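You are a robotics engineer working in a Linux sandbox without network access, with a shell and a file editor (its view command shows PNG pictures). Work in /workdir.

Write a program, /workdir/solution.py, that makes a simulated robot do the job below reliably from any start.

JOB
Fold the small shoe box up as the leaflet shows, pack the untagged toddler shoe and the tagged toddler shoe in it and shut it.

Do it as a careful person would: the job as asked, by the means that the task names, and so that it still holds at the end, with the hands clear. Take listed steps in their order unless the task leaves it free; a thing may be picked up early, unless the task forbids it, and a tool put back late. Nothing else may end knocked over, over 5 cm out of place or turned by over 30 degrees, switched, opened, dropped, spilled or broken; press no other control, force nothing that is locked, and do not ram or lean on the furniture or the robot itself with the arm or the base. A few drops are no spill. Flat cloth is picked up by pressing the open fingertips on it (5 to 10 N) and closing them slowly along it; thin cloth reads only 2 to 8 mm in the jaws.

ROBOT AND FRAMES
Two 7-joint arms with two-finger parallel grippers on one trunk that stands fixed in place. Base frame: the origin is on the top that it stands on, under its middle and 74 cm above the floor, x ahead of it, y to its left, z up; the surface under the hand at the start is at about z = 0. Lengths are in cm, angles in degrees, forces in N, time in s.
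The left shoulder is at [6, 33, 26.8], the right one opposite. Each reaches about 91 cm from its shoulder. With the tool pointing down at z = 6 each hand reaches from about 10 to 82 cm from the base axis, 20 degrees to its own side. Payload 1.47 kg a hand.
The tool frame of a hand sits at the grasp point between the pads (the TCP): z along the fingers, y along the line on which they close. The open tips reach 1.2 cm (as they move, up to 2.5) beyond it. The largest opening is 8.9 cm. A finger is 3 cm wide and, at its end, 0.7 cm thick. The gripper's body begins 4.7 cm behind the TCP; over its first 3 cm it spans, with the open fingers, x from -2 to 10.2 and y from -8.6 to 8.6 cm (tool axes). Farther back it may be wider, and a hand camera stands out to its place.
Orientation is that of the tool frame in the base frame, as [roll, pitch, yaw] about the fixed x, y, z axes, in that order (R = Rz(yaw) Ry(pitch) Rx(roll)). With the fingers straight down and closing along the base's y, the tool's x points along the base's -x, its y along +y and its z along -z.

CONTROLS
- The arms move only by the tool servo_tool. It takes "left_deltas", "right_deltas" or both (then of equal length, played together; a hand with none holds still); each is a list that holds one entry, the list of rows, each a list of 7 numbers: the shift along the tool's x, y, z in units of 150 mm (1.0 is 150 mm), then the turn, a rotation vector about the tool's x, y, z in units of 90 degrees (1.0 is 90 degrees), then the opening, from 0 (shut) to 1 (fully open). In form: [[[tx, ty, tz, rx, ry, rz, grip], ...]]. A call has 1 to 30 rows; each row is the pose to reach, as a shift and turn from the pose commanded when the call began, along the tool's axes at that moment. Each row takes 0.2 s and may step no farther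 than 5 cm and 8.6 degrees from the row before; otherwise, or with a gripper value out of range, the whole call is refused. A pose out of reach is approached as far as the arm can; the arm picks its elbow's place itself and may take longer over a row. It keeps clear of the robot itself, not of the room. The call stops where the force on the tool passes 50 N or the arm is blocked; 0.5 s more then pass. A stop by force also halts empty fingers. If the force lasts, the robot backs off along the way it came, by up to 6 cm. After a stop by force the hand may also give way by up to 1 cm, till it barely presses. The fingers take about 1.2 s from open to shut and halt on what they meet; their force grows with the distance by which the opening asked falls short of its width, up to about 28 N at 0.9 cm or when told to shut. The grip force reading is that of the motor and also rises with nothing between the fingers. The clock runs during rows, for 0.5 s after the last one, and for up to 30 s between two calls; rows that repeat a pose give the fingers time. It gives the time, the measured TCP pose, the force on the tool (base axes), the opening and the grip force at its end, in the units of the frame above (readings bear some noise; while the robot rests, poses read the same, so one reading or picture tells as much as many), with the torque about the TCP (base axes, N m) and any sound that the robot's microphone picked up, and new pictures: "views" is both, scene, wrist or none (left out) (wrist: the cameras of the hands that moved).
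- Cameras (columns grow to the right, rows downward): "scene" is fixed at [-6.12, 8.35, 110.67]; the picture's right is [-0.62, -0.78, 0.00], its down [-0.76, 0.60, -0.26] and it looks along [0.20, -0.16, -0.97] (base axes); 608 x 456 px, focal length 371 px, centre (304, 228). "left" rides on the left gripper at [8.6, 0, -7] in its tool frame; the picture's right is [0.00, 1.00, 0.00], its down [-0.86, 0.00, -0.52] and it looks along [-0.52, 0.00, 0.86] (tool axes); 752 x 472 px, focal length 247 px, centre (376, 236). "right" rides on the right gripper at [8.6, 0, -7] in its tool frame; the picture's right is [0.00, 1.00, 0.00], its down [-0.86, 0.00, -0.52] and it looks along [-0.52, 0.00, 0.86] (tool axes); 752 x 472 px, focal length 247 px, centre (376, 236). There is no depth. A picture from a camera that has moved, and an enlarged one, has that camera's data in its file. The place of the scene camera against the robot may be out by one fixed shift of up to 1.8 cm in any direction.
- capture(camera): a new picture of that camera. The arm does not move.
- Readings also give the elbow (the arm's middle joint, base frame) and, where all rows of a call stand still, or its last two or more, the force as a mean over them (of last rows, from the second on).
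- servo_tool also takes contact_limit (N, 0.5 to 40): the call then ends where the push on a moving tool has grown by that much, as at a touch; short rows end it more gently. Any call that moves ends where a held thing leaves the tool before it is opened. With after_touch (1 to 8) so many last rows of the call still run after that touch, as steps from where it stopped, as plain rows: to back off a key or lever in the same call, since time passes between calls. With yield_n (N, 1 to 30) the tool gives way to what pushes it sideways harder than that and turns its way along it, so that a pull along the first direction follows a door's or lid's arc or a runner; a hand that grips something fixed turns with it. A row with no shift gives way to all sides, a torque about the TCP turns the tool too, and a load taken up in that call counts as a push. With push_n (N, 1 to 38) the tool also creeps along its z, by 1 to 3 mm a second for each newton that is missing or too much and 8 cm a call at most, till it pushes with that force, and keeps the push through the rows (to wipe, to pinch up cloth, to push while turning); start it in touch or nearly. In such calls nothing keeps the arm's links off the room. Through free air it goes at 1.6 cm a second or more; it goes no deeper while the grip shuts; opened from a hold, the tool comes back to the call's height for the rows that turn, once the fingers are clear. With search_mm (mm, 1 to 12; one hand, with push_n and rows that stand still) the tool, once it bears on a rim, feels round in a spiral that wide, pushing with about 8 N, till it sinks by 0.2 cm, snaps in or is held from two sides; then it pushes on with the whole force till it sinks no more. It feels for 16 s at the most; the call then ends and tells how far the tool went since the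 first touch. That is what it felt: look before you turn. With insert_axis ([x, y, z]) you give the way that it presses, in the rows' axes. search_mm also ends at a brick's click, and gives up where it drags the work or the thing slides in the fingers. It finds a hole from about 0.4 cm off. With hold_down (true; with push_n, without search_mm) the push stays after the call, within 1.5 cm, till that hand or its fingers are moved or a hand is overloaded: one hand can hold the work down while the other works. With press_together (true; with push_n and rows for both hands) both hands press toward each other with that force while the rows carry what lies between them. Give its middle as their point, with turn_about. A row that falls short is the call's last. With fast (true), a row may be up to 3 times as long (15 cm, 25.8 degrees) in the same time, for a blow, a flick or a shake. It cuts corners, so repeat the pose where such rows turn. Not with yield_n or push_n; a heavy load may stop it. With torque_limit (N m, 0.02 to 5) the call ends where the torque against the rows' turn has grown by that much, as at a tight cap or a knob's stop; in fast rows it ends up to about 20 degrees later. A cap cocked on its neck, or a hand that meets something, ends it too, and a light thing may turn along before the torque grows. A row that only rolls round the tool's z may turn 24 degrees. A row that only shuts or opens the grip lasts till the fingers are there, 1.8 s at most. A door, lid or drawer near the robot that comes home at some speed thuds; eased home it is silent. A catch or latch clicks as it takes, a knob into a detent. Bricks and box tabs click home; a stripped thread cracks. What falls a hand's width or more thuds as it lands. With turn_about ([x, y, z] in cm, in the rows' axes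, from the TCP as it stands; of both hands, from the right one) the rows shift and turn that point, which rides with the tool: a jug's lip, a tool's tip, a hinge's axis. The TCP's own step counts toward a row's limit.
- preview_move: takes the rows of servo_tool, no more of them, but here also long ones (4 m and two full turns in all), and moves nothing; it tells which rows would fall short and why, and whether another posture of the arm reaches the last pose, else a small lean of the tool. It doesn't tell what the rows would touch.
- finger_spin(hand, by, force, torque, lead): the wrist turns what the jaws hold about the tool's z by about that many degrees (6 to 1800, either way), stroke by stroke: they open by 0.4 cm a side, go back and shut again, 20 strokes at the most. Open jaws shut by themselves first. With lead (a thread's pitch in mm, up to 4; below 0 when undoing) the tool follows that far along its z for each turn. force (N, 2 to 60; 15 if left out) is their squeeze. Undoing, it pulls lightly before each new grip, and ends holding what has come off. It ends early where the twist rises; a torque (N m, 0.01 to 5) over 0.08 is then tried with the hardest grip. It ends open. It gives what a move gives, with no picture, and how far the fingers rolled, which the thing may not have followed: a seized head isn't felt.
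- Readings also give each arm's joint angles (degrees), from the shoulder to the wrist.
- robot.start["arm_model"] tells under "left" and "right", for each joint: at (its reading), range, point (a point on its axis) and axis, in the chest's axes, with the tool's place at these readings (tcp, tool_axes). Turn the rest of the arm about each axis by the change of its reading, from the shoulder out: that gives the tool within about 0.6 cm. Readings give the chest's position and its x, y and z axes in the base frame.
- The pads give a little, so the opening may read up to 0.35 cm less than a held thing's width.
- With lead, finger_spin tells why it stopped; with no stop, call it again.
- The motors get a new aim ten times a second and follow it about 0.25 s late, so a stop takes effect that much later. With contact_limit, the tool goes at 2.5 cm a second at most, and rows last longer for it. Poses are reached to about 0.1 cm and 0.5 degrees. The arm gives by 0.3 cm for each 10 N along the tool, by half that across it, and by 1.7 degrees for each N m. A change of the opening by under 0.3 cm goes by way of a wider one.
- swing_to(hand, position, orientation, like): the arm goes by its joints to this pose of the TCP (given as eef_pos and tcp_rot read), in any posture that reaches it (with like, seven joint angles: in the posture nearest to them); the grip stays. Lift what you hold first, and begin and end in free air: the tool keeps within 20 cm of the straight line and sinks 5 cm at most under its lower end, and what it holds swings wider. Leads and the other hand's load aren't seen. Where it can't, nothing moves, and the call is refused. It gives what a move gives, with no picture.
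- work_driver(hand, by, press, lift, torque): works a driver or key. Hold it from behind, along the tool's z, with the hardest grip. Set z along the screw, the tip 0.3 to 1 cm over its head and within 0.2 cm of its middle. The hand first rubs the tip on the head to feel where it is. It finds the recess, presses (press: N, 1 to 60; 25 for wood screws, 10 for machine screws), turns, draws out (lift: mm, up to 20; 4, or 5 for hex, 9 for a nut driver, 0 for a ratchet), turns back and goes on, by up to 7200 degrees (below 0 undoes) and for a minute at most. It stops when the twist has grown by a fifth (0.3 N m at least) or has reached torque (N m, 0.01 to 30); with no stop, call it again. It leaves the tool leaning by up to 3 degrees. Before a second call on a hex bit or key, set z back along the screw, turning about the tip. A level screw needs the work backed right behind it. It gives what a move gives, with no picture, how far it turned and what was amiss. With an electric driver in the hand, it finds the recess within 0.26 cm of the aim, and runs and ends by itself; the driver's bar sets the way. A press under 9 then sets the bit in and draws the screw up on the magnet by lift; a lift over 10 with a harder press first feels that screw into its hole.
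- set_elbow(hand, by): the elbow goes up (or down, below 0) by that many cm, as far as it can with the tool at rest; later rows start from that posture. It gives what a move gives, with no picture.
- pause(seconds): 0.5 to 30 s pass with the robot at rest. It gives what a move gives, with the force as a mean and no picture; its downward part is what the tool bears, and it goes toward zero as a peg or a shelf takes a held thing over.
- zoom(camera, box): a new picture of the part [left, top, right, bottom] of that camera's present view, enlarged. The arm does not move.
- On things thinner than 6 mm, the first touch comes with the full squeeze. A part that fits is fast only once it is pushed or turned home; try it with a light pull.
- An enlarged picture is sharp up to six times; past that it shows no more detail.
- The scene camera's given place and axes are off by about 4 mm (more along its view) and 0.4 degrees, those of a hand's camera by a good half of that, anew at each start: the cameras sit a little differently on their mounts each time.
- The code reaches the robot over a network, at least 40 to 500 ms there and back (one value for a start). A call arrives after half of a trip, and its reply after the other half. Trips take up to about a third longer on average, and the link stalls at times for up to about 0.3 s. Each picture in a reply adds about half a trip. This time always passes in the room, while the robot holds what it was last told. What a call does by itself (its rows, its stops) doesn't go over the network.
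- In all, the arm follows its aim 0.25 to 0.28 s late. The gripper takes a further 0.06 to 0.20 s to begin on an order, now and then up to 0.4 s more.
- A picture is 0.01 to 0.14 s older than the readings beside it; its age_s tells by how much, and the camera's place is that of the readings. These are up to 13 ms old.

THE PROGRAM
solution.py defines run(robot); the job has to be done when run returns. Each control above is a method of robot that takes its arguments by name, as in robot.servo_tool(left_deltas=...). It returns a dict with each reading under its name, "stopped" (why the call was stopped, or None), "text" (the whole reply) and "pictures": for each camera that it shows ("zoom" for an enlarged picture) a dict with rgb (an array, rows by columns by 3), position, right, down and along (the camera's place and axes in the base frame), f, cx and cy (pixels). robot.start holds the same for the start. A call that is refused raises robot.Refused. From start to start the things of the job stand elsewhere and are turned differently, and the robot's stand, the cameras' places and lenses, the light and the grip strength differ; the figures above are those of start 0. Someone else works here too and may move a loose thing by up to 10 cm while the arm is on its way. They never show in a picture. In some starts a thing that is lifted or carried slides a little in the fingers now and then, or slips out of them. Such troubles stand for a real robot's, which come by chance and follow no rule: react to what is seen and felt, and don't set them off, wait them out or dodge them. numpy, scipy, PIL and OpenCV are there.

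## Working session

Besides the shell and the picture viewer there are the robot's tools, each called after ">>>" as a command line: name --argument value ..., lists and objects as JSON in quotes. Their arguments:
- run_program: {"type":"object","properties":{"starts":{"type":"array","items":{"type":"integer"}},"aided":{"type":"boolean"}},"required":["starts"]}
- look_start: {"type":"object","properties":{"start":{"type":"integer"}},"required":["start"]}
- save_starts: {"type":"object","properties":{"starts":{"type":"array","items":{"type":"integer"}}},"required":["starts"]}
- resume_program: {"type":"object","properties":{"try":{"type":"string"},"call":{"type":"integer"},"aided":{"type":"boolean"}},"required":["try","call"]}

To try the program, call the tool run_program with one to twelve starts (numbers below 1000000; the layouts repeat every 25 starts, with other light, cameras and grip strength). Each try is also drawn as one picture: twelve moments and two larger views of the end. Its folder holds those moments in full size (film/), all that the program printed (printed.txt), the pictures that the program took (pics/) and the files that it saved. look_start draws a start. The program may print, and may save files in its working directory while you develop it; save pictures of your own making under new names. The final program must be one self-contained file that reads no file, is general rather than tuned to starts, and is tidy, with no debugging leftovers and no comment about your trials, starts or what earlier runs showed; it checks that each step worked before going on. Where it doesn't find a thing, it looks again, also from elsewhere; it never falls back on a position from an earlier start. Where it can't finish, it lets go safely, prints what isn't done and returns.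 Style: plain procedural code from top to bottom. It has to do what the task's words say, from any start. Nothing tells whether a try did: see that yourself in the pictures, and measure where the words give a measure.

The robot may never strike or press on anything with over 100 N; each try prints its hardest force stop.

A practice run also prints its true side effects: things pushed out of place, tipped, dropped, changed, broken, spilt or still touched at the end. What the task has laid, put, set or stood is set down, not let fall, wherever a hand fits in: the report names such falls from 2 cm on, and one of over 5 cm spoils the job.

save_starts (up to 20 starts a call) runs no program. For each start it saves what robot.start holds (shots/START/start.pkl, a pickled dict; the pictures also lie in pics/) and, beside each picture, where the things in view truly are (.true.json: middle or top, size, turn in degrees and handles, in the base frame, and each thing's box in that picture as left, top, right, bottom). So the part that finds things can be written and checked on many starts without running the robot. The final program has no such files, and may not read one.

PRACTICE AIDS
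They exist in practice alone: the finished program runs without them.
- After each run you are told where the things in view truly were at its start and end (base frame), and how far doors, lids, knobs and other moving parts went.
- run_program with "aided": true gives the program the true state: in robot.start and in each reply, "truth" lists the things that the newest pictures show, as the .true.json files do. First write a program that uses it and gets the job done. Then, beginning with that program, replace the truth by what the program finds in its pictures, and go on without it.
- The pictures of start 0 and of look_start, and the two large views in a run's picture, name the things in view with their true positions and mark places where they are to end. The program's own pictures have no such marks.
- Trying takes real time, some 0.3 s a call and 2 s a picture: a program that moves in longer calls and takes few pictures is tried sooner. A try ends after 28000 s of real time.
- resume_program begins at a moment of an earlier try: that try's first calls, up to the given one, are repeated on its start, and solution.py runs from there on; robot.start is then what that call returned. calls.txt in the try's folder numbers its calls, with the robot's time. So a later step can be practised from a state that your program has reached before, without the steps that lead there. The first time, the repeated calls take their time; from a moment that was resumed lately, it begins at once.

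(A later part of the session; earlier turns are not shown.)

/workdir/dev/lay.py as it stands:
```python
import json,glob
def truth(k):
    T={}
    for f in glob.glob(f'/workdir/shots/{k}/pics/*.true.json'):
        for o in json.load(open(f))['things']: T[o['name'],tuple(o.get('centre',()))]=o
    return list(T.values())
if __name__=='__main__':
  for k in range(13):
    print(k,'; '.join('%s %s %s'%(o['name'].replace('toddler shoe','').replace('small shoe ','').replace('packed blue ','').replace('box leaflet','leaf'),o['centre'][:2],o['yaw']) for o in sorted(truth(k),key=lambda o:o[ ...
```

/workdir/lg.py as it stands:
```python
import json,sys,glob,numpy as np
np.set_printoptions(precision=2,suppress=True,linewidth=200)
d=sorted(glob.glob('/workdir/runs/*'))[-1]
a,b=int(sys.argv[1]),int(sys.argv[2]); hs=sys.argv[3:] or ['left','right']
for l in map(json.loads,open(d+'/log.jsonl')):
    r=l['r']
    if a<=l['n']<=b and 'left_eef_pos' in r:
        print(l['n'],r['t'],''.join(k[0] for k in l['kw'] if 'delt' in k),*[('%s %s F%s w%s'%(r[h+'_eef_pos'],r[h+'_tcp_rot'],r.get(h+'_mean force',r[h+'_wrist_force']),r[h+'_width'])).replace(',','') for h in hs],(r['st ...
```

```bash
cd /workdir/dev && cat a_base.py b_plan.py
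```

```text
import cv2
import numpy as np
from scipy.spatial.transform import Rotation as Rot

S = {}                      # everything the program knows at the moment
HANDS = ('left', 'right')
TIP = 2.43                  # shut fingertips beyond the TCP
OPEN = 8.88


class Stuck(Exception):
    """The job cannot be carried on."""


# ---------------------------------------------------------------- geometry

def A(*v):
    return np.array(v, float)


X, Y, Z = np.eye(3)


def cos(a):
    return np.cos(np.radians(a))


def sin(a):
    return np.sin(np.radians(a))


def norm(v):
    return np.linalg.norm(v, axis=-1, keepdims=True)


def dot(a, b):
    return (a * b).sum(-1, keepdims=True)


def unit(v):
    return np.asarray(v, float) / (norm(v) + 1e-9)


def square(v, z):
    return unit(v - dot(v, z) * z)


def wrap(a):
    return (a + 180) % 360 - 180


def rot(axis, deg):
    return Rot.from_rotvec(np.radians(deg)[..., None] * unit(axis)).as_matrix()


def frame(z, x):
    z = unit(z)
    x = square(np.asarray(x, float), z)
    return np.column_stack([x, np.cross(z, x), z])


def turn(Ra, Rb):
    return Rot.from_matrix(Ra.T @ Rb).as_rotvec()


def tip(g):
    """How far the fingertips reach beyond the TCP at the opening g."""
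    return -3.2 + np.sqrt(5.7 ** 2 - (g * OPEN / 2 - .85) ** 2)


# ---------------------------------------------------------------- robot calls

def other(h):
    return HANDS[h == 'left']


def measured(h):
    r = S['reply']
    return A(*r[h + '_eef_pos']), Rot.from_euler('xyz', r[h + '_tcp_rot'], degrees=True).as_matrix()


def joints(h):
    return A(*S['reply'][h + '_joint angles'])


def force(h):
    return A(*S['reply'].get(h + '_mean force', S['reply'][h + '_wrist_force']))


def width(h):
    return S['reply'][h + '_width']


def call(name, **kw):
    r = getattr(S['robot'], name)(**kw)
    if 'left_eef_pos' in r:
        S['reply'] = r
    return r


def go(h, *path, v=4., w=8., hold=0, sync=False, **kw):
    """Lead a hand through poses (position, axes, opening; None keeps a value), v cm and w degrees
    a row. True if it arrived."""
    rows, a = [], S[h]
    for goal in path:
        b = [old if new is None else new for old, new in zip(a, (*goal, None, None))]
        d = turn(a[1], b[1])
        n = int(max(np.linalg.norm(b[0] - a[0]) / v, np.degrees(np.linalg.norm(d)) / w)) + 1
        rows += [(a[0] + (b[0] - a[0]) * t, a[1] @ Rot.from_rotvec(d * t).as_matrix(), a[2] + (b[2] - a[2]) * t)
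                 for t in np.arange(1, n + 1) / n]
        a = b
    rows += rows[-1:] * hold
    for i in range(0, len(rows), 30):
        p0, R0, _ = S[h]
        deltas = [[*(R0.T @ (p - p0) / 15).tolist(), *(turn(R0, R) / (np.pi / 2)).tolist(), float(np.clip(g, 0, 1))]
                  for p, R, g in rows[i:i + 30]]
        r = call('servo_tool', views='none', **{h + '_deltas': [deltas]}, **kw)
        S[h] = aim = rows[i:i + 30][-1]
        p, R = measured(h)
        short = bool(r['stopped']) or 'as far as the arm can' in r['text']
        if short or 'push_n' in kw or (sync and i + 30 >= len(rows)):
            S[h] = p, R, aim[2]
        if short:
            return False
    return True


def grip(h, g, hold=2):
    go(h, (None, None, g), hold=hold)


def lift(h, dz):
    return go(h, (S[h][0] + dz * Z,), hold=1, sync=True)


# ---------------------------------------------------------------- the blank
# Box frame: u across the base, v toward the lid, z up. A place is (x, y, yaw) of that frame.

def mirrored(*half):
    return A(*half, *[(-u, v) for u, v in half[::-1]])


# name: (parent, point on the crease, outward direction, outline when flat)
PANELS = {
    'base': (None, (0, 0), (1, 0), mirrored((8.05, -5.7), (8.05, 5.7))),
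    'front': ('base', (0, -5.7), (0, -1), mirrored((7.85, -12), (7.85, -5.7))),
    'back': ('base', (0, 5.7), (0, 1), mirrored((7.85, 5.7), (7.85, 12.17))),
    'lid': ('back', (0, 12.17), (0, 1), mirrored((7.25, 12.17), (7.25, 23.27))),
    'tuck': ('lid', (0, 23.27), (0, 1), mirrored((7, 23.27), (7, 27.6), (5.2, 29.4))),
}
for s in (1, -1):
    EAR = A((7.85, 5.9), (13.2, 5.9), (13.2, 10.4), (10.8, 11.8), (7.85, 11.95))
    PANELS['front ear', s] = 'front', (7.8 * s, 0), (s, 0), EAR * (s, -1)
    PANELS['back ear', s] = 'back', (7.8 * s, 0), (s, 0), EAR * (s, 1)
    PANELS['wing', s] = 'lid', (7.25 * s, 0), (s, 0), A((7.25, 12.5), (10.8, 14.2), (12.95, 17.2), (12.95, 21.1), (7.25, 22.9)) * (s, 1)
    for name, parent, u0, u1, v in (('outer', 'base', 8.05, 14.45, 5.82), ('top', ('outer', s), 14.45, 15.05, 5.82), ('inner', ('top', s), 15.05, 21.35, 5.45)):
        PANELS[name, s] = parent, (u0 * s, 0), (s, 0), A((u0, -v), (u1, -v), (u1, v), (u0, v)) * (s, 1)


def panels(fold):
    """The corners of each panel in the box frame, with the creases at the angles in fold."""
    moved, out = {None: (np.eye(3), .09 * Z)}, {}
    for name, (parent, point, way, outline) in PANELS.items():
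        R, t = moved[parent]
        Q, point = rot(A(way[1], -way[0], 0), fold.get(name, 0)), A(*point, 0)
        R, t = moved[name] = R @ Q, t + R @ (point - Q @ point)
        out[name] = outline @ R[:, :2].T + t
    return out


def card_points(*folds):
    pts = []
    for fold in folds:
        for corners in panels(fold).values():
            for a, b in zip(corners, np.roll(corners, 1, 0)):
                pts += [*np.linspace(a, b, int(np.linalg.norm(a - b) / 3) + 2), (a + b) / 4 + corners.mean(0) / 2]
    pts = A(*pts)
    return pts[np.unique(np.round(pts / 1.5), axis=0, return_index=True)[1]]


def placed(places, p, R=None):
    """Box-frame points p (and axes R) at each of the places."""
    B = rot(Z, places[:, 2])
    P = places[:, None] * (1, 1, 0) + p @ np.swapaxes(B, 1, 2)
    return P if R is None else (P, B[:, None] @ R)


def world(q, place=None):
    place = S['place'] if place is None else place
    B = rot(Z, place[2])
    return place * (1, 1, 0) + B @ q[0], B @ q[1], q[2]


def pose(point, R, g=0, on=None):
    """The pose that puts a point of the tool (the middle between the tips by default) at this point."""
    return A(*point) - R @ (tip(g) * Z if on is None else on), R, g


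def raised(q, dz=9):
    return q[0] + dz * Z, q[1], q[2]


# ---------------------------------------------------------------- room for the arms

SHOULDER = {'left': A(6, 33, 26.8), 'right': A(6, -33, 26.8)}
# Spheres (x, y, z, radius in the tool frame) round the fingers, gripper, camera and wrist
BALLS = A((0, 0, .5, 1.8), (0, 3.2, -3.6, 2), (0, -3.2, -3.6, 2), (.4, 2.3, -7.5, 3.3), (.4, -2.3, -7.5, 3.3),
          (0, 1.3, -12.5, 4), (0, -1.3, -12.5, 4), (-4.3, 0, -10.2, 2.3), (9.2, 0, -8.3, 2.4), (5.8, 0, -11, 1.3),
          (0, 0, -18.5, 4.2), (0, 0, -24.7, 4.8))
RADII = np.r_[BALLS[:, 3], 5.5, 6, 6, 6.5, 8, 6.5]      # then four on the forearm, the elbow and the upper arm
WRIST, ELBOW = 12, 16
CORNER = A(-40, -90, 0)
GRID = np.stack(np.meshgrid(np.arange(130), np.arange(190), indexing='ij'), -1) + CORNER[:2]
PLACES = np.stack(np.meshgrid(np.arange(12, 47, 2.), np.arange(-20, 45, 2.), np.arange(-180, 180, 10.)), -1).reshape(-1, 3)


def distances(mask):
    outside, inside = (cv2.distanceTransform(m.astype(np.uint8), cv2.DIST_L2, 5) for m in (~mask, mask))
    return outside - inside - .5 + mask


def disc(x, y, r):
    return norm(GRID - (x, y))[..., 0] - r


def field(things):
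    """Distance to the nearest of the things (footprint distances, height) on a 1 cm grid."""
    out = np.full((130, 190, 70), 99, np.float32)
    for d, top in things:
        d, up = d[..., None], np.arange(70) - top
        out = np.minimum(out, np.where(up > 0, np.hypot(np.maximum(d, 0), up), d), dtype=np.float32)
    return out


def set_room(things):
    S['loose'] = field(things)
    S['room'] = np.minimum(S['loose'], field([(disc(0, 0, 3), 200), (disc(0, 0, 5.5), 10), (disc(6, 0, 4), 9)]))


def gap(P, name='room'):
    i = np.clip(P - CORNER + .5, 0, (129, 189, 69)).astype(int)
    return S[name][i[..., 0], i[..., 1], i[..., 2]]


def base_gap(P, h, r=6.8, top=30):
    return np.hypot(norm(P[..., :2] - SHOULDER[h][:2])[..., 0], np.maximum(P[..., 2] - top, 0)) - r


def card_room(places, pts):
    """Flat card slides under the robot's feet; raised card has to keep off them."""
    high = placed(places, pts[pts[:, 2] > .6])
    return np.minimum(gap(placed(places, pts), 'loose').min(1), np.min([gap(high), *[base_gap(high, h) for h in HANDS]], 0).min(1, initial=99))


def arm_balls(h, P, R, g, elbow, wrist):
    b = BALLS[:, :3].copy()
    b[:3] += g * A((0, 0, -1), (0, 3.6, -2.2), (0, -3.6, -2.2))
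    links = [wrist + (elbow - wrist) * t for t in (0, .25, .5, .75, 1)] + [(elbow + SHOULDER[h]) / 2]
    return np.concatenate([P[..., None, :] + b @ np.swapaxes(R, -1, -2), np.stack(links, -2)], -2)


def free_room(h, balls):
    near = balls[..., :14, :]
    shoulder = norm(near - SHOULDER[other(h)] - 4 * Z)[..., 0] - 14.5
    bases = (np.min([base_gap(near, h, 5.5), base_gap(near, other(h)), shoulder], 0) - RADII[:14]).min(-1)
    return np.minimum(np.minimum((gap(balls) - RADII).min(-1), bases), S['wall'] - 12 - balls[..., ELBOW, 1])


def apart(a, b):
    d = norm(a[..., 1:, None, :] - b[..., None, 1:, :])[..., 0] - RADII[1:, None] - RADII[1:]
    return d.min((-1, -2))


def reach(h, P, R, g, swivel):
    """Margin, wrist roll and body spheres of an arm at tool poses, its elbow swung out by swivel."""
    z = R[..., 2]
    flange = P - 24.68 * z - SHOULDER[h]
    m = square(flange * (1, 1, 0), z)
    for _ in range(4):
        wrist = flange - 7.6 * m
        D, a = norm(wrist), unit(wrist)
        n = square(Z, a)
        n = n * cos(swivel) + np.cross(a, n) * sin(swivel)
        upper = np.arccos(np.clip((D * D - 346.5) / (59.54 * D), -1, 1))
        fore = np.arccos(np.clip((D * D + 346.5) / (70.22 * D), -1, 1)) + .2225
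        f = a * np.cos(fore) - n * np.sin(fore)
        f = f - dot(f, z) * z
        m = square(f * np.sign(dot(f, m)) + .15 * m, z)
    balls = arm_balls(h, P, R, g, SHOULDER[h] + 29.77 * (a * np.cos(upper) + n * np.sin(upper)), SHOULDER[h] + wrist)
    roll = np.arctan2(dot(m, R[..., 1]), dot(m, R[..., 0]))[..., 0]
    return np.minimum(np.minimum(D - 14.5, 63 - D)[..., 0], free_room(h, balls)), roll, balls


def path_room(h, P, R, g, swivel):
    """The same over paths (the last axis but the coordinates), on which the wrist cannot flip."""
    m, roll, balls = reach(h, P, R, g, swivel)
    roll = np.degrees(np.abs(np.unwrap(roll))).max(-1)
    return np.minimum(np.minimum(m.min(-1), (170 - roll) / 5), 3) - abs(swivel) / 40, balls


def ways(h, places, options):
    """For each option (what, key poses) and swivel: margins and body spheres at the places."""
    out = []
    for option in options:
        keys = option[1]
        P, R = placed(places, A(*[q[0] for q in keys]), A(*[q[1] for q in keys]))
        out += [(*path_room(h, P, R, max(q[2] for q in keys), swivel), (h, *option, swivel)) for swivel in (0, -30, 30)]
    return out


def judge(step, places):
    """The best margin of a step (card, options of the working hand, of the holding hand) at each
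    place, and the ways of the two hands that give it."""
    card, work, aid = step
    limit = card_room(places, card) + 1.5
    best, how = np.full(len(places), -99.), np.empty(len(places), object)
    ok = np.flatnonzero(limit > 0)
    for h in HANDS:
        helpers = ways(other(h), places[ok], aid)
        for m, balls, way in ways(h, places[ok], work):
            for m2, balls2, way2 in helpers or [(m, None, None)]:
                both = np.minimum(np.minimum(m, m2), limit[ok])
                k = np.flatnonzero(both > np.maximum(best[ok], -2))
                both = both[k]
                if aid:
                    both = np.minimum(both, apart(balls[k], balls2[k, -1:]).min(1))
                up = both > best[ok[k]]
                best[ok[k[up]]] = both[up]
                how[ok[k[up]]] = dict(work=way, aid=way2)
    return best, how


# ---------------------------------------------------------------- moving the arms through the room

def forward(h, q):
    """Tool pose, and points on and directions of the joint axes, at joint angles q."""
    m = S['model'][h]
    R, t, points, axes = np.broadcast_to(np.eye(3), (*q.shape[:-1], 3, 3)), 26.8 * Z, [], []
    for k in range(7):
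        p, Q = A(*m['point'][k]), rot(m['axis'][k], q[..., k] - m['at'][k])
        points.append(R @ p + t)
        axes.append(R @ A(*m['axis'][k]))
        t, R = t + (R @ (p - Q @ p)[..., None])[..., 0], R @ Q
    return R @ A(*m['tcp']) + t, R @ A(*m['tool_axes']).T, A(*points), A(*axes)


def posture(h, p, R, swivel):
    balls = reach(h, p, R, 0, swivel)[2]
    wrist = balls[WRIST] - SHOULDER[h]
    low, high = A(*S['model'][h]['range']).T
    found = []
    for roll in (-110, 110):
        q = A(-np.sign(SHOULDER[h][1]) * np.degrees(np.arctan2(wrist[1], wrist[0])), 0, 0, 120, 0, 60, roll)
        for weight in [1] * 25 + [1e-3] * 10:
            P, Q, points, axes = forward(h, q)
            e = np.r_[(p - P) / 30, Rot.from_matrix(R @ Q.T).as_rotvec(), weight * (balls[ELBOW] - points[3]) / 30]
            J = np.vstack([np.cross(axes, P - points).T / 30, axes.T,
                           weight * np.cross(axes, points[3] - points).T / 30 * (np.arange(7) < 3)])
            d = np.linalg.solve(J.T @ J + 1e-3 * np.eye(7), J.T @ e)
            q = np.clip(q + np.degrees(d) * min(1, .4 / (np.abs(d).max() + 1e-9)), low + 1, high - 1)
        found.append((np.linalg.norm(e[:6]) * 100 + (abs(q[2]) + abs(q[4])) / 90, tuple(q)))
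    return A(*min(found)[1])


def body(h, q):
    P, R, points, _ = forward(h, q)
    return arm_balls(h, P, R, S[h][2], points[3], points[5])


def posture_room(h, q):
    b = body(h, q)
    card = placed(S['place'][None], card_points(S['fold']))[0]
    card = card[card[:, 2] > 1]
    near = norm(b[..., :WRIST, None, :] - card)[..., 0].min(-1, initial=99) - RADII[:WRIST]
    return np.min([free_room(h, b), near.min(-1), (b[..., 2] - RADII).min(-1) - 2, apart(b, body(other(h), joints(other(h))))], 0)


def transfer(h, goal, swivel=0):
    """Take a hand by its joints to a pose in free air, round whatever is in the way."""
    if abs(goal[2] - S[h][2]) > .01:
        grip(h, goal[2], 0)
    q0, q1 = joints(h), posture(h, goal[0], goal[1], swivel)
    low, high = A(*S['model'][h]['range']).T
    enough = min(2.5, *posture_room(h, A(q0, q1))) - .3
    random = np.random.default_rng(0)
    best = -99, None
    for spread in (0, 10, 20, 20, 30, 30, 40, 40):
        via = np.linspace(q0, q1, 4) + random.normal(0, spread, (40 if spread else 1, 4, 7)) * A(0, 1, 1, 0)[:, None]
        via[:, 1:3] = np.clip(via[:, 1:3], np.maximum(low + 3, (-180, -70, -180, 30, -100, 0, -180)), high - 8)
        t = np.linspace(0, 1, 9)[:, None]
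        q = via[:, :3, None] * (1 - t) + via[:, 1:, None] * t
        room = np.minimum(posture_room(h, q.reshape(-1, 7)).reshape(len(via), -1).min(1), enough)
        k = np.argmax(room - 1e-4 * np.abs(np.diff(via, axis=1)).sum((1, 2)))
        if room[k] > best[0]:
            best = room[k], via[k, 1:] if spread or np.abs(q1 - q0).max() > 90 else [q1]
        if room[k] >= enough:
            break
    if best[0] < min(enough, 0) - 1:
        raise Stuck('no free way for the %s arm' % h)
    for q in best[1]:
        p, R = forward(h, q)[:2]
        try:
            stopped = call('swing_to', hand=h, position=p.tolist(), like=q.tolist(),
                           orientation=Rot.from_matrix(R).as_euler('xyz', degrees=True).tolist())['stopped']
        except S['robot'].Refused as e:
            print('refused', h, joints(h), q, e)
            stopped = not go(h, *zip(*forward(h, np.linspace(joints(h), q, 8))[:2]), v=3, hold=1)
        S[h] = *measured(h), goal[2]
        if stopped:
            raise Stuck('the %s arm met something' % h)
```

```bash
cd /workdir/dev && cat c_steps.py z_debug.py e19.py m2.sh o.sh
```

```text
# ---------------------------------------------------------------- hand poses in the box frame

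def lowest(R):
    """The lowest corner of the shut fingertips."""
    return A(-1.5 * np.sign(round(R[2, 0], 3)), -.7 * np.sign(round(R[2, 1], 3)), TIP)


def press_options(away, *spots):
    """Shut fingertips holding the card down at spots (u, v, lean of the hand away from the work)."""
    d, out = A(*away, 0), []
    for u, v, lean in spots:
        for x in (d, np.cross(Z, d), -np.cross(Z, d)):
            R = frame(-Z * cos(lean) - d * sin(lean), x)
            q = pose((u, v, 0), R, 0, lowest(R))
            out.append((q, [raised(q), q]))
    return out


def edge_options(crease, way, length):
    """The narrow side of the upright fingers against a flap's edge, r from its crease and z high."""
    out = []
    for roll in (1, -1):
        def at(r, z, R=frame(-Z, roll * A(*way, 0)), on=A(-1.5 * roll, 0, TIP)):
            return pose(A(*crease, z) + A(*way, 0) * r, R, 0, on)
        out.append((at, [at(length + .8, 10), at(length + .8, 0), at(-4.3, .8), at(0, 10)]))
    return out


def ear_pose(s, a, R, z=1.6):
    r = np.interp(a, (40, 90, 110, 150), (4.3, 3, 3, 3.8))
    n = A(s * sin(a), -cos(a), 0)
    return pose(A(7.8 * s, -5.65, z) + r * A(s * cos(a), sin(a), 0) + n * (.1 + abs(n[0]) + 1.5 * abs(n[1])), R)


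def ear_options(s):
    out = []
    for R in (frame(-Z, Y), frame(-Z, -Y)):
        start = pose((11.8 * s, -12.2, 1.6), R)
        out.append((R, [raised(start), start, ear_pose(s, 90, R), ear_pose(s, 180, R)]))
    return out


def flap_options(s):
    return [(at, [*keys[:2], at(-9.5, 7.5), at(-8, 15)]) for at, keys in edge_options((14.75 * s, -2.3), (s, 0), 6.6)]


def prop_pose(s, a, R, clear=0):
    """The fingertips on the upper edge of a back ear, with the back wall raised by a."""
    return pose(A(7.75 * s, 5.7, .09) + rot(X, a) @ A(1.5 * clear * s, 5.7 + clear, 2), R, 0, A(1.5, 0, TIP))


def prop_options(s):
    return [(R, [raised(prop_pose(s, 0, R, 1.5), 7), *[prop_pose(s, a, R) for a in (0, 45, 90)]])
            for out, front in ((8, 0), (0, 15)) for R in [frame((-s * sin(out), sin(front), -1), -Y)]]


def jaw_pose(s, u, z, gap, lean=0):
    """Jaws across a side wall and leaning to the front, the low corner of the inner fingertip at u, z."""
    R = frame((-s * sin(lean), sin(26), -cos(26)), -Y)
    return pose((s * u, .5, z), R, gap / OPEN, A(1.5, s * (gap / 2 + .35), tip(gap / OPEN)))


ROLL = ((18.5, 14, 8.8, 10), (18.5, 6, 8.8, 10), (15, 5.2, 8.8, 10), (13, 6.5, 8.8, 10), (10.6, 7.7, 8.8, 10), (8, 8.2, 8.8, 10), (6, 8, 8.8, 10),
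        (4.7, 6.8, 8.8, 10), (4.5, 5.5, 8, 10), (4.9, 3.8, 6, 7), (5.3, 2.4, 4, 2), (5.3, 1.3, 3.6, 0))


def roll_options(s):
    return [(s, [jaw_pose(s, *ROLL[k]) for k in (0, 1, 7, 11)])]


def first_roll_options(s):
    q, keys = front_handle(4 * s, s)
    return [(q, keys + roll_options(s)[0][1])]


def front_handle(u, s):
    """Jaws over the front wall; they close from beside it, since it may lean out."""
    R = frame(-Z, s * X)
    q = pose((u, -7.3, 3.3), R, 1)
    return pose((u, -5.7, 3.3), R), [raised(q, 6), q]


def wing_handles(s):
    return [(pose((7.25 * s, 18.3, 1), R), [raised(q, 7), q]) for R in (frame(-Z, Y), frame(-Z, -Y)) for q in [pose((7.1 * s, 18.3, 1), R, .35)]]


def side_handles(s, leans=(0, 20)):
    """Jaws over a finished side wall."""
    return [(pose((7.75 * s, -2, 3), R), [raised(q, 6), q]) for lean in leans
            for R in [frame((0, sin(lean), -cos(lean)), -Y)] for q in [pose((7.75 * s, -2, 3), R, .45)]]


FRONT_HANDLES = [front_handle(u, s) for u in (-4, 0, 4) for s in (1, -1)]


# ---------------------------------------------------------------- basic moves

def rest(h):
    transfer(h, (A(28, np.sign(SHOULDER[h][1]) * 24, 34), frame(-Z, X), S[h][2]))


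def approach(way):
    h, what, keys, swivel = way
    transfer(h, world(keys[0]), swivel)
    go(h, world(keys[0]), hold=1, sync=True)
    return h, what


def bear_down(h, push=20):
    for _ in range(4):
        missing = push - force(h)[2]
        if missing > 3:
            go(h, (S[h][0] - missing / 30 * Z,), v=.25, hold=2)


def press(way):
    if way[2][0][2]:
        h, q = pinch(way)
    else:
        h, q = approach(way)
        go(h, world(raised(q, .8)), hold=1, sync=True)
        go(h, world(q), v=.25, hold=2)
    bear_down(h)


def unpress(h):
    if width(h) > .12:
        S[h] = *measured(h), 0
        grip(h, .35)
    lift(h, 3)
    lift(h, 7)


def lift_edge(way, outward, length):
    """Raise a flat flap to about 35 degrees by its edge, with the finger well under it."""
    h, local = approach(way)

    def at(r, z):
        return world(local(r, z))
    go(h, at(length + .8, .6), hold=1, sync=True)
    go(h, at(length + .6, .2), v=.2, hold=1, sync=True)
    for r in length - .5 - .35 * np.arange(4):
        go(h, at(r + .9, -.02), at(r + .5, -.06), at(r, -.06), at(r, .45), v=.15, hold=3)
        push = force(h) @ rot(Z, S['place'][2]) @ A(*outward, 0)
        if push > 2.5:
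            break
        go(h, at(r + .9, .4), at(r + .6, 0), v=.4)
    r += (push - 5.5) / 15
    bear_down(other(h))
    go(h, *[at((r + a / 250) * cos(a), (r + a / 250) * sin(a)) for a in range(10, 41, 5)], v=.25, hold=2)
    go(h, at(length + .8, .7 * length), at(length + .8, .3), at(length + .4, .15), v=1.5, hold=1)
    go(h, at(length - .4, .15), at(.92 * length - .45, .17 * length), at(.86 * length - .3, .3 * length), v=.25, hold=1)
    return h, at


def fold_over(how, outward, length, top, r=4.3):
    """Fold a flat flap right over, so that it springs back to about upright."""
    press(how['aid'])
    h, at = lift_edge(how['work'], outward, length)

    def arc(r, a):
        return at(r * cos(a), r * sin(a))
    go(h, *[arc(r, a) for a in np.linspace(42, top, 13)], v=.8, hold=16)
    go(h, arc(r, 140), arc(r + .3, 110), arc(r + 1.5, 70), at(2, 9), v=1.5, hold=1, sync=True)
    unpress(other(h))


def sweep_ear(how, s, top=172):
    press(how['aid'])
    h, R = approach(how['work'])
    go(h, world(how['work'][2][1]), v=2, hold=1, sync=True)
    go(h, *[world(ear_pose(s, a, R)) for a in range(-20, 91, 10)], v=.8, hold=1)
    go(h, *[world(ear_pose(s, a, R)) for a in np.linspace(100, top, 8)], v=.8, hold=6)
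    go(h, *[world(ear_pose(s, a, R)) for a in (150, 130, 110, 90, 70)], world(raised(ear_pose(s, 70, R))), v=1.5, hold=1, sync=True)
    unpress(other(h))


def raise_flap(how, s):
    """Stand a side flap up and bend it over the front ear; it springs back to half open."""
    press(how['aid'])
    h, at = lift_edge(how['work'], (s, 0), 6.6)
    go(h, *[at(u - 14.75, z) for u, z in ((17.2, 5.8), (13.4, 8.3), (9, 9), (6.5, 8.5), (5, 7.2))], v=.8, hold=8)
    go(h, at(-8, 9), at(-5.5, 11), at(-4, 15), v=1.5, hold=1, sync=True)
    unpress(other(h))


def raise_back(how, s):
    b, q = pinch(how['work'])
    h, R = approach(how['aid'])
    go(h, world(prop_pose(s, 0, R, 1.5)), v=1.5, hold=1)
    go(h, world((prop_pose(s, 0, R)[0] + 1.2 * Y, R, 0)), world(prop_pose(s, 0, R)), v=.4, hold=1)
    for part in ((10, 20, 30), (40, 50, 60), (70, 80, 90)):
        go(h, *[world(prop_pose(s, a, R)) for a in part], v=.4, hold=1)
        rep('back up', h, 'scene ' + b)
    bear_down(h, 14); rep('down', h, 'scene ' + b)
    grip(b, .35)
    lift(b, 7)


def roll_wall(way, s):
    h = way[0]
    approach((h, s, roll_options(s)[0][1], way[3]))

    def at(*k):
        return world(jaw_pose(s, *k))
    go(h, at(*ROLL[1]), v=2, hold=1)
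    go(h, *[at(*k) for k in ROLL[2:7]], v=.6, hold=1); rep('over', h, 'scene ' + h)
    ok = go(h, *[at(*k) for k in ROLL[7:]], v=.6, hold=1, contact_limit=20); rep('rolled ' + sound(), h, 'scene ' + h)
    if not ok: raise Stuck('roll')
    go(h, at(5.3, .4, 3.6), v=.2, hold=4); rep('ironed ' + sound(), h, 'scene ' + h)
    go(h, at(5.3, 1, 3.6), at(6.9, 1, 1), v=.2, hold=3); rep('closed ' + sound(), h, 'scene ' + h)
    go(h, at(6.9, .4, 1), v=.2, hold=2); rep('pressed ' + sound(), h, 'scene ' + h)
    grip(h, 0); rep('squeezed ' + sound(), h, 'scene ' + h)
    go(h, at(5.9, 1.5, 3), v=.3, hold=2); rep('open ' + sound(), h, 'scene ' + h)
    go(h, (S[h][0] - 8 * S[h][1][:, 2],), v=2, hold=1)
    unpress(other(h))


def legs(start, ends, n=15):
    """Straight ways of the box from one place to others."""
    d = np.c_[ends[:, :2] - start[:2], wrap(ends[:, 2] - start[2])]
    return start + d[:, None] * np.linspace(0, 1, n)[:, None]


def drag_room(options, start, ends):
    """Margin of dragging the box from start to each of the ends, and the way of the hand for it."""
    path = legs(start, ends).reshape(-1, 3)
    card = card_room(path, card_points(S['fold'])).reshape(len(ends), -1)
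    limit = card.min(1) - min(card[0, 0] - 1, 0)
    best, how = np.full(len(ends), -99.), np.empty(len(ends), object)
    for h in HANDS:
        for q, keys in options:
            P, R = placed(path, q[0][None], q[1][None])
            for swivel in (0, -30, 30):
                m = np.minimum(limit, path_room(h, P.reshape(len(ends), -1, 3), R.reshape(len(ends), -1, 3, 3), keys[0][2], swivel)[0])
                up = m > best
                best[up], how[up] = m[up], dict(work=(h, q, keys, swivel))
    return best, how


def pinch(way):
    h, q = approach(way)
    go(h, world(way[2][1]), v=2, hold=1)
    go(h, world((q[0] + (way[2][1][0] - q[0]) / 4, q[1], .2)), v=.2, hold=1)
    go(h, world(q), hold=3)
    return h, q


def drag(way, end):
    rest(other(way[0]))
    h, q = pinch(way)
    go(h, *[world(q, place) for place in legs(S['place'], end[None])[0]], v=1.5, w=4, hold=1)
    S['place'] = end
    grip(h, .35)
    lift(h, 7)


def arrange(steps, handles, always=False):
    """Bring the box to where the first of the steps can be done, and as many after it as may be."""
    m, how = judge(steps[0], S['place'][None])
    if m[0] < .5 or always:
        places = PLACES[card_room(PLACES, steps[0][0]) > 0]
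        m = judge(steps[0], places)[0]
        places, m = places[m > 0], m[m > 0]
        room, drags = drag_room(handles, S['place'], places)
        going = np.minimum(np.minimum(m, room + .5), 2)
        score = going - np.abs(np.diff(legs(S['place'], places, 2), axis=1))[:, 0] @ (.01, .01, .003)
        for step in steps[1:]:
            k = going > 1
            going = np.where(k, going, 0)
            going[k] = np.clip(judge(step, places[k])[0], 0, going[k])
            score = score + going / 2
        k = np.argmax(score)
        print('drag', places[k], len(places), '%.1f %.1f %.1f' % (m[k], room[k], score[k]))
        drag(drags[k]['work'], places[k])
        look()
        m, how = judge(steps[0], S['place'][None])
    print('margin', m, *[(w[0], w[3]) for w in how[0].values() if w])
    for h in HANDS:
        rest(h)
    return how[0]


import json
np.set_printoptions(precision=2, suppress=True, linewidth=200)
_call, _go = call, go
KEY = {'front wall': 'front', 'back wall': 'back', 'lid': 'lid', 'tuck flap': 'tuck'}
for _s, _n in ((1, 'right '), (-1, 'left ')):
    for _a, _b in (('front ear',) * 2, ('back ear',) * 2, ('lid wing', 'wing'), ('outer wall', 'outer'), ('wall top', 'top'), ('inner wall', 'inner')): KEY[_n + _a] = _b, _s
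ALL = {}; SEEN = {}
def note(r):
    for o in r.get('truth', []) or []:
        k = o['name'].replace('small shoe box ', ''); S['truth'][k] = ALL[k] = o
def sound(): return ' '.join(l for l in S['reply']['text'].split('\n') if 'sound' in l.lower() or 'click' in l)
def truth_room(wall=59):
    T = [ALL[k] for k in ('box leaflet', 'tagged toddler shoe', 'untagged toddler shoe') if k in ALL and k not in S.get('packed', ())]
    true_room(T + [dict(centre=[54.7, wall - 17.5, 7.3], yaw=-92, size=[18, 14, 14.7])], wall)
def truth_fold():
    S['fold'].update({KEY[k]: o['now'] for k, o in S['truth'].items() if k in KEY})
def call(name, **kw):
    r = _call(name, **kw); S['n'] = S.get('n', 0) + 1; note(r)
    with open('log.jsonl', 'a') as f: f.write(json.dumps({'n': S['n'], 'name': name, 'kw': kw, 'r': {k: v for k, v in r.items() if k not in ('pictures',)}}, default=lambda o: np.asarray(o).tolist()) + '\n')
    return r
def go(h, *path, **kw):
    ok = _go(h, *path, **kw)
    if not ok and 'contact_limit' not in kw:
        r = S['reply']; print('  !', S['n'], h, (r['stopped'] or '')[:90], measured(h)[0], force(h), ' '.join(l[-110:] for l in r['text'].split('\n') if 'out of reach' in l))
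    return ok
def init(robot):
    S.update(robot=robot, reply=robot.start, truth={}, n=0, model=robot.start.get('arm_model') or MODEL); note(robot.start); S.setdefault('fold', {})
    for h in HANDS: S[h] = *measured(h), min(1., width(h) / OPEN) * (width(h) > .3)
def look(cam='scene left right'):
    S['truth'] = {}
    for c in cam.split(): call('capture', camera=c)
    T = S['truth']; c = np.array(T['small shoe box']['centre'], float); num = 0
    for k, q in (('tuck flap', 23.27j), ('lid', 12.17j), ('back wall', 5.7j), ('front wall', -5.7j), ('left outer wall', -8.05), ('right outer wall', 8.05), ('left wall top', -14.45), ('right wall top', 14.45)):
        if k in T and abs(T[k]['pivot'][2]) < .25: d = T[k]['pivot'] - c; num += complex(d[0], d[1]) * np.conj(q)
    S['place'] = A(*c[:2], np.degrees(np.angle(num)) if num else T['small shoe box']['yaw']); rep('look', shown=True)
def here(h):
    p, R = measured(h); return rot(Z, S['place'][2]).T @ (p + R[:, 2] * tip(min(1, width(h) / OPEN)) - S['place'] * (1, 1, 0))
def short(k): return ''.join(w[0] for w in k.split()) if k != 'lid' else 'lid'
def rep(tag, h=None, look=None, shown=False):
    s = '%3d %s' % (S['n'], tag)
    if h: s += ' p%s F%s w%.2f' % (here(h).round(2), (force(h) @ rot(Z, S['place'][2])).round(1), width(h))
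    if look:
        S['truth'] = {}
        for c in look.split(): call('capture', camera=c)
    if look or shown:
        b = S['truth'].get('small shoe box', {})
        now = {short(k): o['now'] for k, o in sorted(S['truth'].items()) if 'now' in o}; now['box'] = A(*b.get('centre', (0, 0, 0)), b.get('yaw', 0) / 3)
        ch = {k: v for k, v in now.items() if np.abs(v - SEEN.get(k, 0)).max() > (.25 if k == 'box' else 1.5)}; SEEN.update(ch)
        s += ' ' + ' '.join('box%s %s' % (b.get('centre'), b.get('yaw')) if k == 'box' else '%s=%.0f' % (k, v) for k, v in ch.items())
    print(s.replace('  ', ' '))
def true_room(T, wall):
    def rect(o):
        d = (GRID - o['centre'][:2]) @ rot(Z, o['yaw'])[:2, :2]
        return (np.abs(d) <= A(*o['size'][:2]) / 2).all(-1)
    set_room([(distances(rect(o)), o['centre'][2] + o['size'][2] / 2) for o in T] + [(60.5 - GRID[..., 0], 200)]); S['wall'] = wall
def room10():
    true_room([dict(centre=[48.7, -33.7, 13.3], yaw=-96, size=[42, 19.3, 26.5]), dict(centre=[54.7, 41.5, 11], yaw=-92, size=[18, 14, 7.3]),
               dict(centre=[35.4, 30.7, 2.6], yaw=63, size=[4.6, 11.6, 5.1]), dict(centre=[19.4, -31.1, 2.6], yaw=52, size=[4.6, 11.6, 5.1])], 59)
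MODEL = {'left': {'at': [29.89, 9.88, 11.12, 99.28, -2.01, 71.02, -138.5], 'range': [[-175.0, 175.0], [-116.0, 118.0], [-175.0, 175.0], [-3.0, 181.0], [-175.0, 175.0], [-95.0, 178.0], [-175.0, 175.0]], 'point': [[6.0, 33.0, 0.0], [6.0, 33.0, 0.0], [10.36, 30.49, 28.87], [14.26, 27.09, 27.98], [40.58, 4.16, 24.17], [40.58, 4.16, 24.17], [46.27, -0.88, 14.47]], 'axis': [[0.0, 0.0, -1.0], [0.4983, 0.867, 0.0], [-0.1488, 0.0855, -0.9852], [0.6537, 0.756, -0.0331], [-0.7082, 0.6266, 0.3252], [0.6627, 0.7489, 0.0], [0.0, 0.0, 1.0]], 'slides': [False, False, False, False, False, False, False], 'tcp': [46.27, -0.88, -0.51], 'tool_axes': [[-1.0, 0.0, 0.0], [0.0, 1.0, 0.0], [0.0, 0.0, -1.0]]}, 'right': {'at': [-87.65, -14.83, -1.04, 124.34, -0.28, 70.49, 91.44], 'range': [[-175.0, 175.0], [-116.0, 118.0], [-175.0, 175.0], [-3.0, 181.0], [-175.0, 175.0], [-95.0, 178.0], [-175.0, 175.0]], 'point': [[6.0, -33.0, 0.0], [6.0, -33.0, 0.0], [5.69, -25.51, 28.33], [5.81, -30.58, 29.67], [6.64, -65.44, 25.54], [6.64, -65.44, 25.54], [6.83, -73.04, 15.84]], 'axis': [[0.0, 0.0, 1.0], [0.9992, 0.041, 0.0], [-0.0105, 0.2557, 0.9667], [0.9997, 0.0234, 0.0046], [0.0237, -0.9423, -0.334], [0.9997, 0.0251, 0.0], [0.0, 0.0, -1.0]], 'slides': [False, False, False, False, False, False, False], 'tcp': [6.83, -73.04, 0.86], 'tool_axes': [[-1.0, -0.0001, 0.0], [-0.0001, 1.0, 0.0], [0.0, 0.0, -1.0]]}}
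def run(robot):
    init(robot); room10(); S['fold']=F={}; look('scene right'); lift('left',6)
    card=card_points({'front':82},{'front':150})
    front=(card,edge_options((-3,-5.7),(0,-1),6.3),press_options((0,1),(-3,16,15)))
    for h in HANDS: rest(h)
    m,how=judge(front,S['place'][None])
    fold_over(how[0],(0,-1),6.3,154); F['front']=82; look()
    card=card_points(F)
    ears={s:(card,ear_options(s),press_options((0,1),(0,17,0),(0,10.5,15),(0,17,15))) for s in (1,-1)}
    backs={s:(card,edge_options((7.8*s,8.3),(s,0),5.4),press_options((-s,0),(-13*s,4,0),(-5*s,8.3,22),(-13*s,4,15))) for s in (1,-1)}
    card=card_points({**F,'tuck':90,('wing',1):90,('wing',-1):90},F)
    tuck=(card,edge_options((0,23.27),(0,1),6.1),press_options((0,-1),(0,13.6,25),(0,13.6,32)))
    wings={1:(card,edge_options((7.25,17.9),(1,0),5.7),press_options((-1,0),(-11,18.5,0),(-11,18.5,15))),-1:(card,edge_options((-7.25,17.9),(-1,0),5.7),wing_handles(1))}
    flap=(card,flap_options(1),press_options((-1,0),(-13,-2,0),(-13,-2,15)))
    todo=[ears[1],ears[-1],backs[1],backs[-1],tuck,wings[1],wings[-1],flap]
        sweep_ear(arrange(todo[i:i+3],FRONT_HANDLES),s); F['front ear',s]=90; look()
        fold_over(arrange(todo[2+i:5+i],FRONT_HANDLES),(s,0),5.4,160,3.8); F['back ear',s]=90; look()
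    fold_over(arrange(todo[4:7],FRONT_HANDLES),(0,1),6.1,170); F['tuck']=98; look()
        fold_over(arrange(todo[5+i:],FRONT_HANDLES),(s,0),5.7,164,3.8); F['wing',s]=95; look()
    raise_flap(arrange([flap],FRONT_HANDLES,True),1); F.update({('outer',1):35,('top',1):35,('inner',1):11}); look()
    how=arrange([(card_points(*[{**F,'back':a,'lid':l} for a,l in ((0,0),(15,0),(45,-23),(90,-23))]),first_roll_options(1),prop_options(-1))],FRONT_HANDLES)
    raise_back(how,-1); F.update(back=90,lid=-23)
    roll_wall(how['work'],1); F.update({('outer',1):90,('top',1):90,('inner',1):90,'front':90}); look()
#!/bin/bash
cd /workdir/dev; cat a_base.py b_plan.py c_steps.py z_debug.py "$@" > /workdir/solution.py; python3 -m py_compile /workdir/solution.py
#!/bin/bash
cd /workdir/dev; cat a_base.py b_plan.py c_steps.py z_debug.py off.py "$@" > /tmp/o.py; python3 /tmp/o.py
```

View /workdir/start0/pics/000_scene.png

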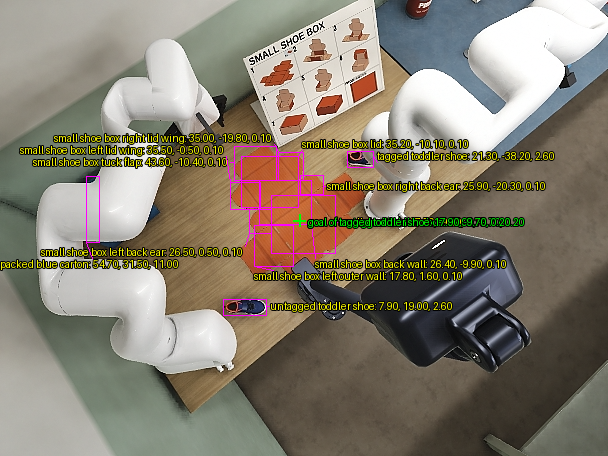

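```bash
cd /workdir && ls runs/040_start10 runs/040_start10/pics | head -60; cat runs/040_start10/printed.txt; python3 lg.py 155 170 left; python3 dev/lay.py; cat dev/off.py
```

```text
runs/040_start10:
calls.txt
film
film.png
log.jsonl
pics
printed.txt
solution.py

runs/040_start10/pics:
058_right.json
058_right.png
059_scene.json
059_scene.png
060_right.json
060_right.png
097_scene.json
097_scene.png
098_left.json
098_left.png
099_right.json
099_right.png
115_scene.json
115_scene.png
116_left.json
116_left.png
117_right.json
117_right.png
143_scene.json
143_scene.png
144_left.json
144_left.png
145_right.json
145_right.png
170_scene.json
170_scene.png
171_left.json
171_left.png
172_right.json
172_right.png
187_scene.json
187_scene.png
188_left.json
188_left.png
189_right.json
189_right.png
218_scene.json
218_scene.png
219_left.json
219_left.png
220_right.json
220_right.png
261_scene.json
261_scene.png
262_left.json
262_left.png
263_right.json
263_right.png
279_scene.json
279_scene.png
 2 look box[23.6, 8.3, 0.1] -97.0
 33 look fw=84 lfe=-2 rfe=-2 box[24.2, 8.2, 0.1] -97.0
drag [ 22.   2. -80.] 770 2.1 1.0 2.9
 48 look box[22.1, 2.0, 0.1] -80.0
margin [2.18] ('left', -30) ('right', 30)
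 72 look fw=73 rfe=89 box[22.1, 2.3, 0.1] -81.0
margin [1.19] ('right', 30) ('left', 0)
 96 look fw=78 lfe=70 box[23.0, 0.0, 0.1] -73.0
drag [ 20.  -2. -70.] 1037 2.2 1.8 3.0
111 look fw=85 box[20.0, -2.0, 0.1] -70.0
margin [2.25] ('right', 0) ('left', 30)
139 look rbe=92 box[20.0, -2.0, 0.1] -69.0
margin [2.25] ('left', 30) ('right', 0)
  ! 160 left stopped in row 7 (left hand): the force on the tool passed its limit at 50 N (the readings [22.68 14.95  2.45] [-0.5 -0.8  0.6] 
  ! 162 left stopped in row 6 (left hand): the force on the tool passed its limit at 50 N (the readings [22.69 14.5   2.45] [ 0.9 -0.4  1.4] 
  ! 166 left stopped in row 5 (left hand): the force on the tool passed its limit at 50 N (the readings [22.89 13.81  2.45] [ 0.1 -0.1  0.4] 
179 look box[20.5, -3.1, 0.1] -70.0
drag [ 20.  -2. -60.] 428 0.7 0.5 0.7
196 look box[20.0, -2.0, 0.1] -60.0
margin [0.71] ('left', 0) ('right', 0)
223 look tf=99
drag [ 20.   0. -50.] 533 1.7 1.0 1.5
238 look box[20.0, 0.1, 0.1] -50.0
margin [1.74] ('right', 0) ('left', 30)
266 look rlw=96
Traceback (most recent call last):
  File "solution.py", line 776, in run
    fold_over(arrange(todo[5+i:],FRONT_HANDLES),(s,0),5.7,164,3.8); F['wing',s]=95; look()
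              ~~~~~~~^^^^^^^^^^^^^^^^^^^^^^^^^^
  File "solution.py", line 677, in arrange
    room, drags = drag_room(handles, S['place'], places)
                  ~~~~~~~~~^^^^^^^^^^^^^^^^^^^^^^^^^^^^^
  File "solution.py", line 640, in drag_room
    card = card_room(path, card_points(S['fold'])).reshape(len(ends), -1)
ValueError: cannot reshape array of size 0 into shape (0,newaxis)
155 348.6  [23.93 14.69 19.71] [-179.8 1.7 70.5] F[0.3 -0.8 -0.3] w0.0 
156 350.1  [22.33 15.4 12.42] [180.0 -0.2 110.7] F[0.9 -0.6 0.0] w0.0 
157 351.2 l [22.33 15.4 12.44] [-180.0 -0.1 110.6] F[-0.3 0.1 -0.1] w0.0 
158 352.6 l [22.32 15.31 3.12] [180.0 0.4 110.6] F[0.1 0.5 0.1] w0.0 
159 354.1 l [22.38 15.31 2.57] [-179.9 -0.2 110.0] F[0.3 0.9 0.6] w0.0 
160 355.9 l [22.68 14.95 2.45] [-179.9 -0.1 110.6] F[-0.5 -0.8 0.6] w0.0 stopped in row 7 (left hand): 
161 357.3 l [22.64 14.81 2.46] [-179.9 -0.1 110.6] F[-1.3 1.6 2.6] w0.0 
162 359.0 l [22.69 14.5 2.45] [-179.9 -0.1 110.5] F[0.9 -0.4 1.4] w0.0 stopped in row 6 (left hand): 
163 360.4 l [22.78 14.48 2.43] [-179.9 -0.2 110.5] F[0.8 0.3 1.7] w0.0 
164 364.0 l [23.08 13.56 2.88] [-179.9 -0.2 110.6] F[-0.2 -0.02 0.16] w0.0 
165 365.7 l [22.87 14.07 2.43] [-179.9 -0.1 110.6] F[-0.7 -0.1 1.2] w0.0 
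166 367.3 l [22.89 13.81 2.45] [-179.9 -0.1 110.5] F[0.1 -0.1 0.4] w0.0 stopped in row 5 (left hand): 
167 368.7 l [23.03 13.77 2.44] [-179.9 -0.1 110.5] F[0.4 0.0 0.5] w0.0 
168 370.4 r [23.02 13.79 2.43] [-179.9 -0.1 110.6] F[0.06 -0.02 0.3] w0.0 
169 374.8 l [23.59 12.24 4.72] [-179.9 -0.1 110.6] F[-0.05 -0.26 0.17] w0.0 
170 377.1 l [22.46 15.04 2.52] [-179.9 -0.2 110.6] F[0.6 0.3 0.2] w0.0 
0 cell lid [22.5, -94.0] -90.0; heel light [15.5, -94.0] -95.0; carton [54.7, 31.5] -92.0; shank [5.5, -99.0] -98.0; box [17.5, -9.6] -92.0; tagged  [21.3, -38.2] 142.0; untagged  [7.9, 19.0] 142.0
1 leaf [48.7, -28.1] -102.0; carton [54.7, 41.5] -92.0; box [24.3, 4.8] 169.0; tagged  [25.0, -42.8] -26.0; untagged  [24.7, 33.3] 138.0
2 leaf [51.0, -10.7] -90.0; box [11.8, 17.9] -84.0; tagged  [25.3, -12.8] 45.0; untagged  [17.0, 42.8] -82.0
3 leaf [44.4, -17.2] -95.0; carton [49.7, 56.5] -92.0; carton [49.5, 57.0] -87.0; box [1.4, 16.4] -82.0; tagged  [18.9, -9.1] 171.0; untagged  [28.9, 31.4] 81.0
4 leaf [47.1, -22.3] -82.0; carton [54.7, 51.5] -92.0; carton [54.5, 52.0] -87.0; box [17.0, 13.8] -93.0; tagged  [19.0, -21.1] 3.0; untagged  [25.7, 32.3] 121.0
5 leaf [46.5, -10.1] -89.0; box [2.5, 16.7] -93.0; tagged  [21.3, -10.4] -58.0; untagged  [15.8, 46.5] -124.0
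6 leaf [43.6, -16.5] -94.0; box [4.7, 18.1] -88.0; tagged  [16.3, -16.3] 32.0; untagged  [9.7, 52.7] 152.0
7 leaf [52.4, -23.9] -88.0; box [18.7, 16.9] -67.0; tagged  [18.9, -24.9] -107.0; untagged  [20.6, 39.8] 66.0
8 leaf [48.3, -44.4] -86.0; cell lid [22.5, -94.0] -90.0; cell rest [29.0, -94.0] -90.0; heel light [15.5, -94.0] -95.0; carton [54.7, 31.5] -92.0; shank [5.5, -99.0] -98.0; box [11.3, -14.2] -88.0; tagged  [21.2, -37.6] -67.0; untagged  [18.3, 14.1] -162.0
9 leaf [48.2, -26.3] -99.0; carton [54.7, 51.5] -92.0; carton [54.5, 52.0] -87.0; box [12.6, 12.9] -89.0; tagged  [28.1, -21.2] -153.0; untagged  [26.2, 28.0] 92.0
10 leaf [48.7, -33.7] -96.0; carton [54.7, 41.5] -92.0; carton [54.5, 42.0] -87.0; box [17.3, 7.3] -100.0; tagged  [19.4, -31.1] 52.0; untagged  [35.4, 30.7] 63.0
11 leaf [46.9, -15.8] -85.0; box [12.5, 13.7] -78.0; tagged  [20.4, -16.4] -92.0; untagged  [17.1, 48.4] 135.0
12 heel light [15.5, -94.0] -95.0; box [17.4, -12.6] -71.0; tagged  [21.6, -37.0] 128.0; untagged  [17.5, 17.1] -76.0
import glob,time
WALL={0:49,8:49,12:49,1:59,10:59}
def truth(n):
    T={}
    for f in glob.glob('/workdir/shots/%d/pics/*.true.json'%n):
        d=json.load(open(f)); d=d if isinstance(d,list) else [v for v in d.values() if isinstance(v,list)][0]
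        for o in d: T[o['name'],tuple(o.get('centre',()))]=o
    return list(T.values())
def layout(n,shoes=True):
    T=truth(n); wall=WALL.get(n,69)
    things=[o for o in T if 'size' in o and 'centre' in o and 'goal' not in o['name'] and ('leaflet' in o['name'] or (shoes and 'toddler' in o['name']))]
    if n==0: things.append(dict(centre=[48,-40,13.3],yaw=-90,size=[42,19.3,26.5]))
    things.append(dict(centre=[54.7,wall-17.5,7.3],yaw=-92,size=[18,14,14.7]))
    true_room(things,wall); S['model']=MODEL; S['left']=S['right']=(0,0,0)
    b=[o for o in T if o['name']=='small shoe box'][0]; S['place']=A(*b['centre'][:2],b['yaw'])
NAMES='tip linkL linkR bodyL bodyR body2L body2R block cam bracket wrist flange C f25 f50 f75 elbow upper'.split()
def why(way,place):
    h,_,keys,sw=way; P,R=placed(place[None],A(*[q[0] for q in keys]),A(*[q[1] for q in keys]))
    m,roll,b=reach(h,P,R,max(q[2] for q in keys),sw); b=b[0]; out=[]
    for n,g in (('loose',gap(b,'loose')-RADII),('room',gap(b)-RADII),('obase',(base_gap(b,other(h))-RADII)[:,:14]),('osh',(norm(b-SHOULDER[other(h)]-4*Z)[...,0]-14.5-RADII)[:,:14])):
        k,j=np.unravel_index(g.argmin(),g.shape)
        if g.min()<2: out.append('%s-%s@%d %.1f'%(n,NAMES[j],k,g.min()))
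    D=norm(b[:,12]-SHOULDER[h])[:,0]
    if D.min()<16.5 or D.max()>61.5: out.append('D %.1f %.1f'%(D.min(),D.max()))
    r=np.abs(np.degrees(np.unwrap(roll[0]))).max()
    if r>160: out.append('roll %.0f'%r)
    if S['wall']-12-b[:,16,1].max()<2: out.append('wall')
    return b,out
def explain(how,place):
    b,o=why(how['work'],place); s='%s%d %s'%(how['work'][0][0],how['work'][3],o)
    if how['aid']:
        b2,o2=why(how['aid'],place); d=norm(b[:,1:,None]-b2[-1,1:][None,None])[...,0]-RADII[1:,None]-RADII[1:]; k,i,j=np.unravel_index(d.argmin(),d.shape)
        s+=' | aid%d %s | apart %.1f %s-%s@%d'%(how['aid'][3],o2,d.min(),NAMES[i+1],NAMES[j+1],k)
    return s
def survey(name,step,n):
    pl=PLACES[card_room(PLACES,step[0])>-.5]; m,how=judge(step,pl); k=np.argmax(m)
    print(n,name,len(pl),(m>0).sum(),(m>1).sum(),'best %.1f'%m[k],pl[k],'yaws',np.unique(pl[m>0,2]//30*30).astype(int), explain(how[k],pl[k]) if how[k] and m[k]<1.5 else '')
    return pl,m
```

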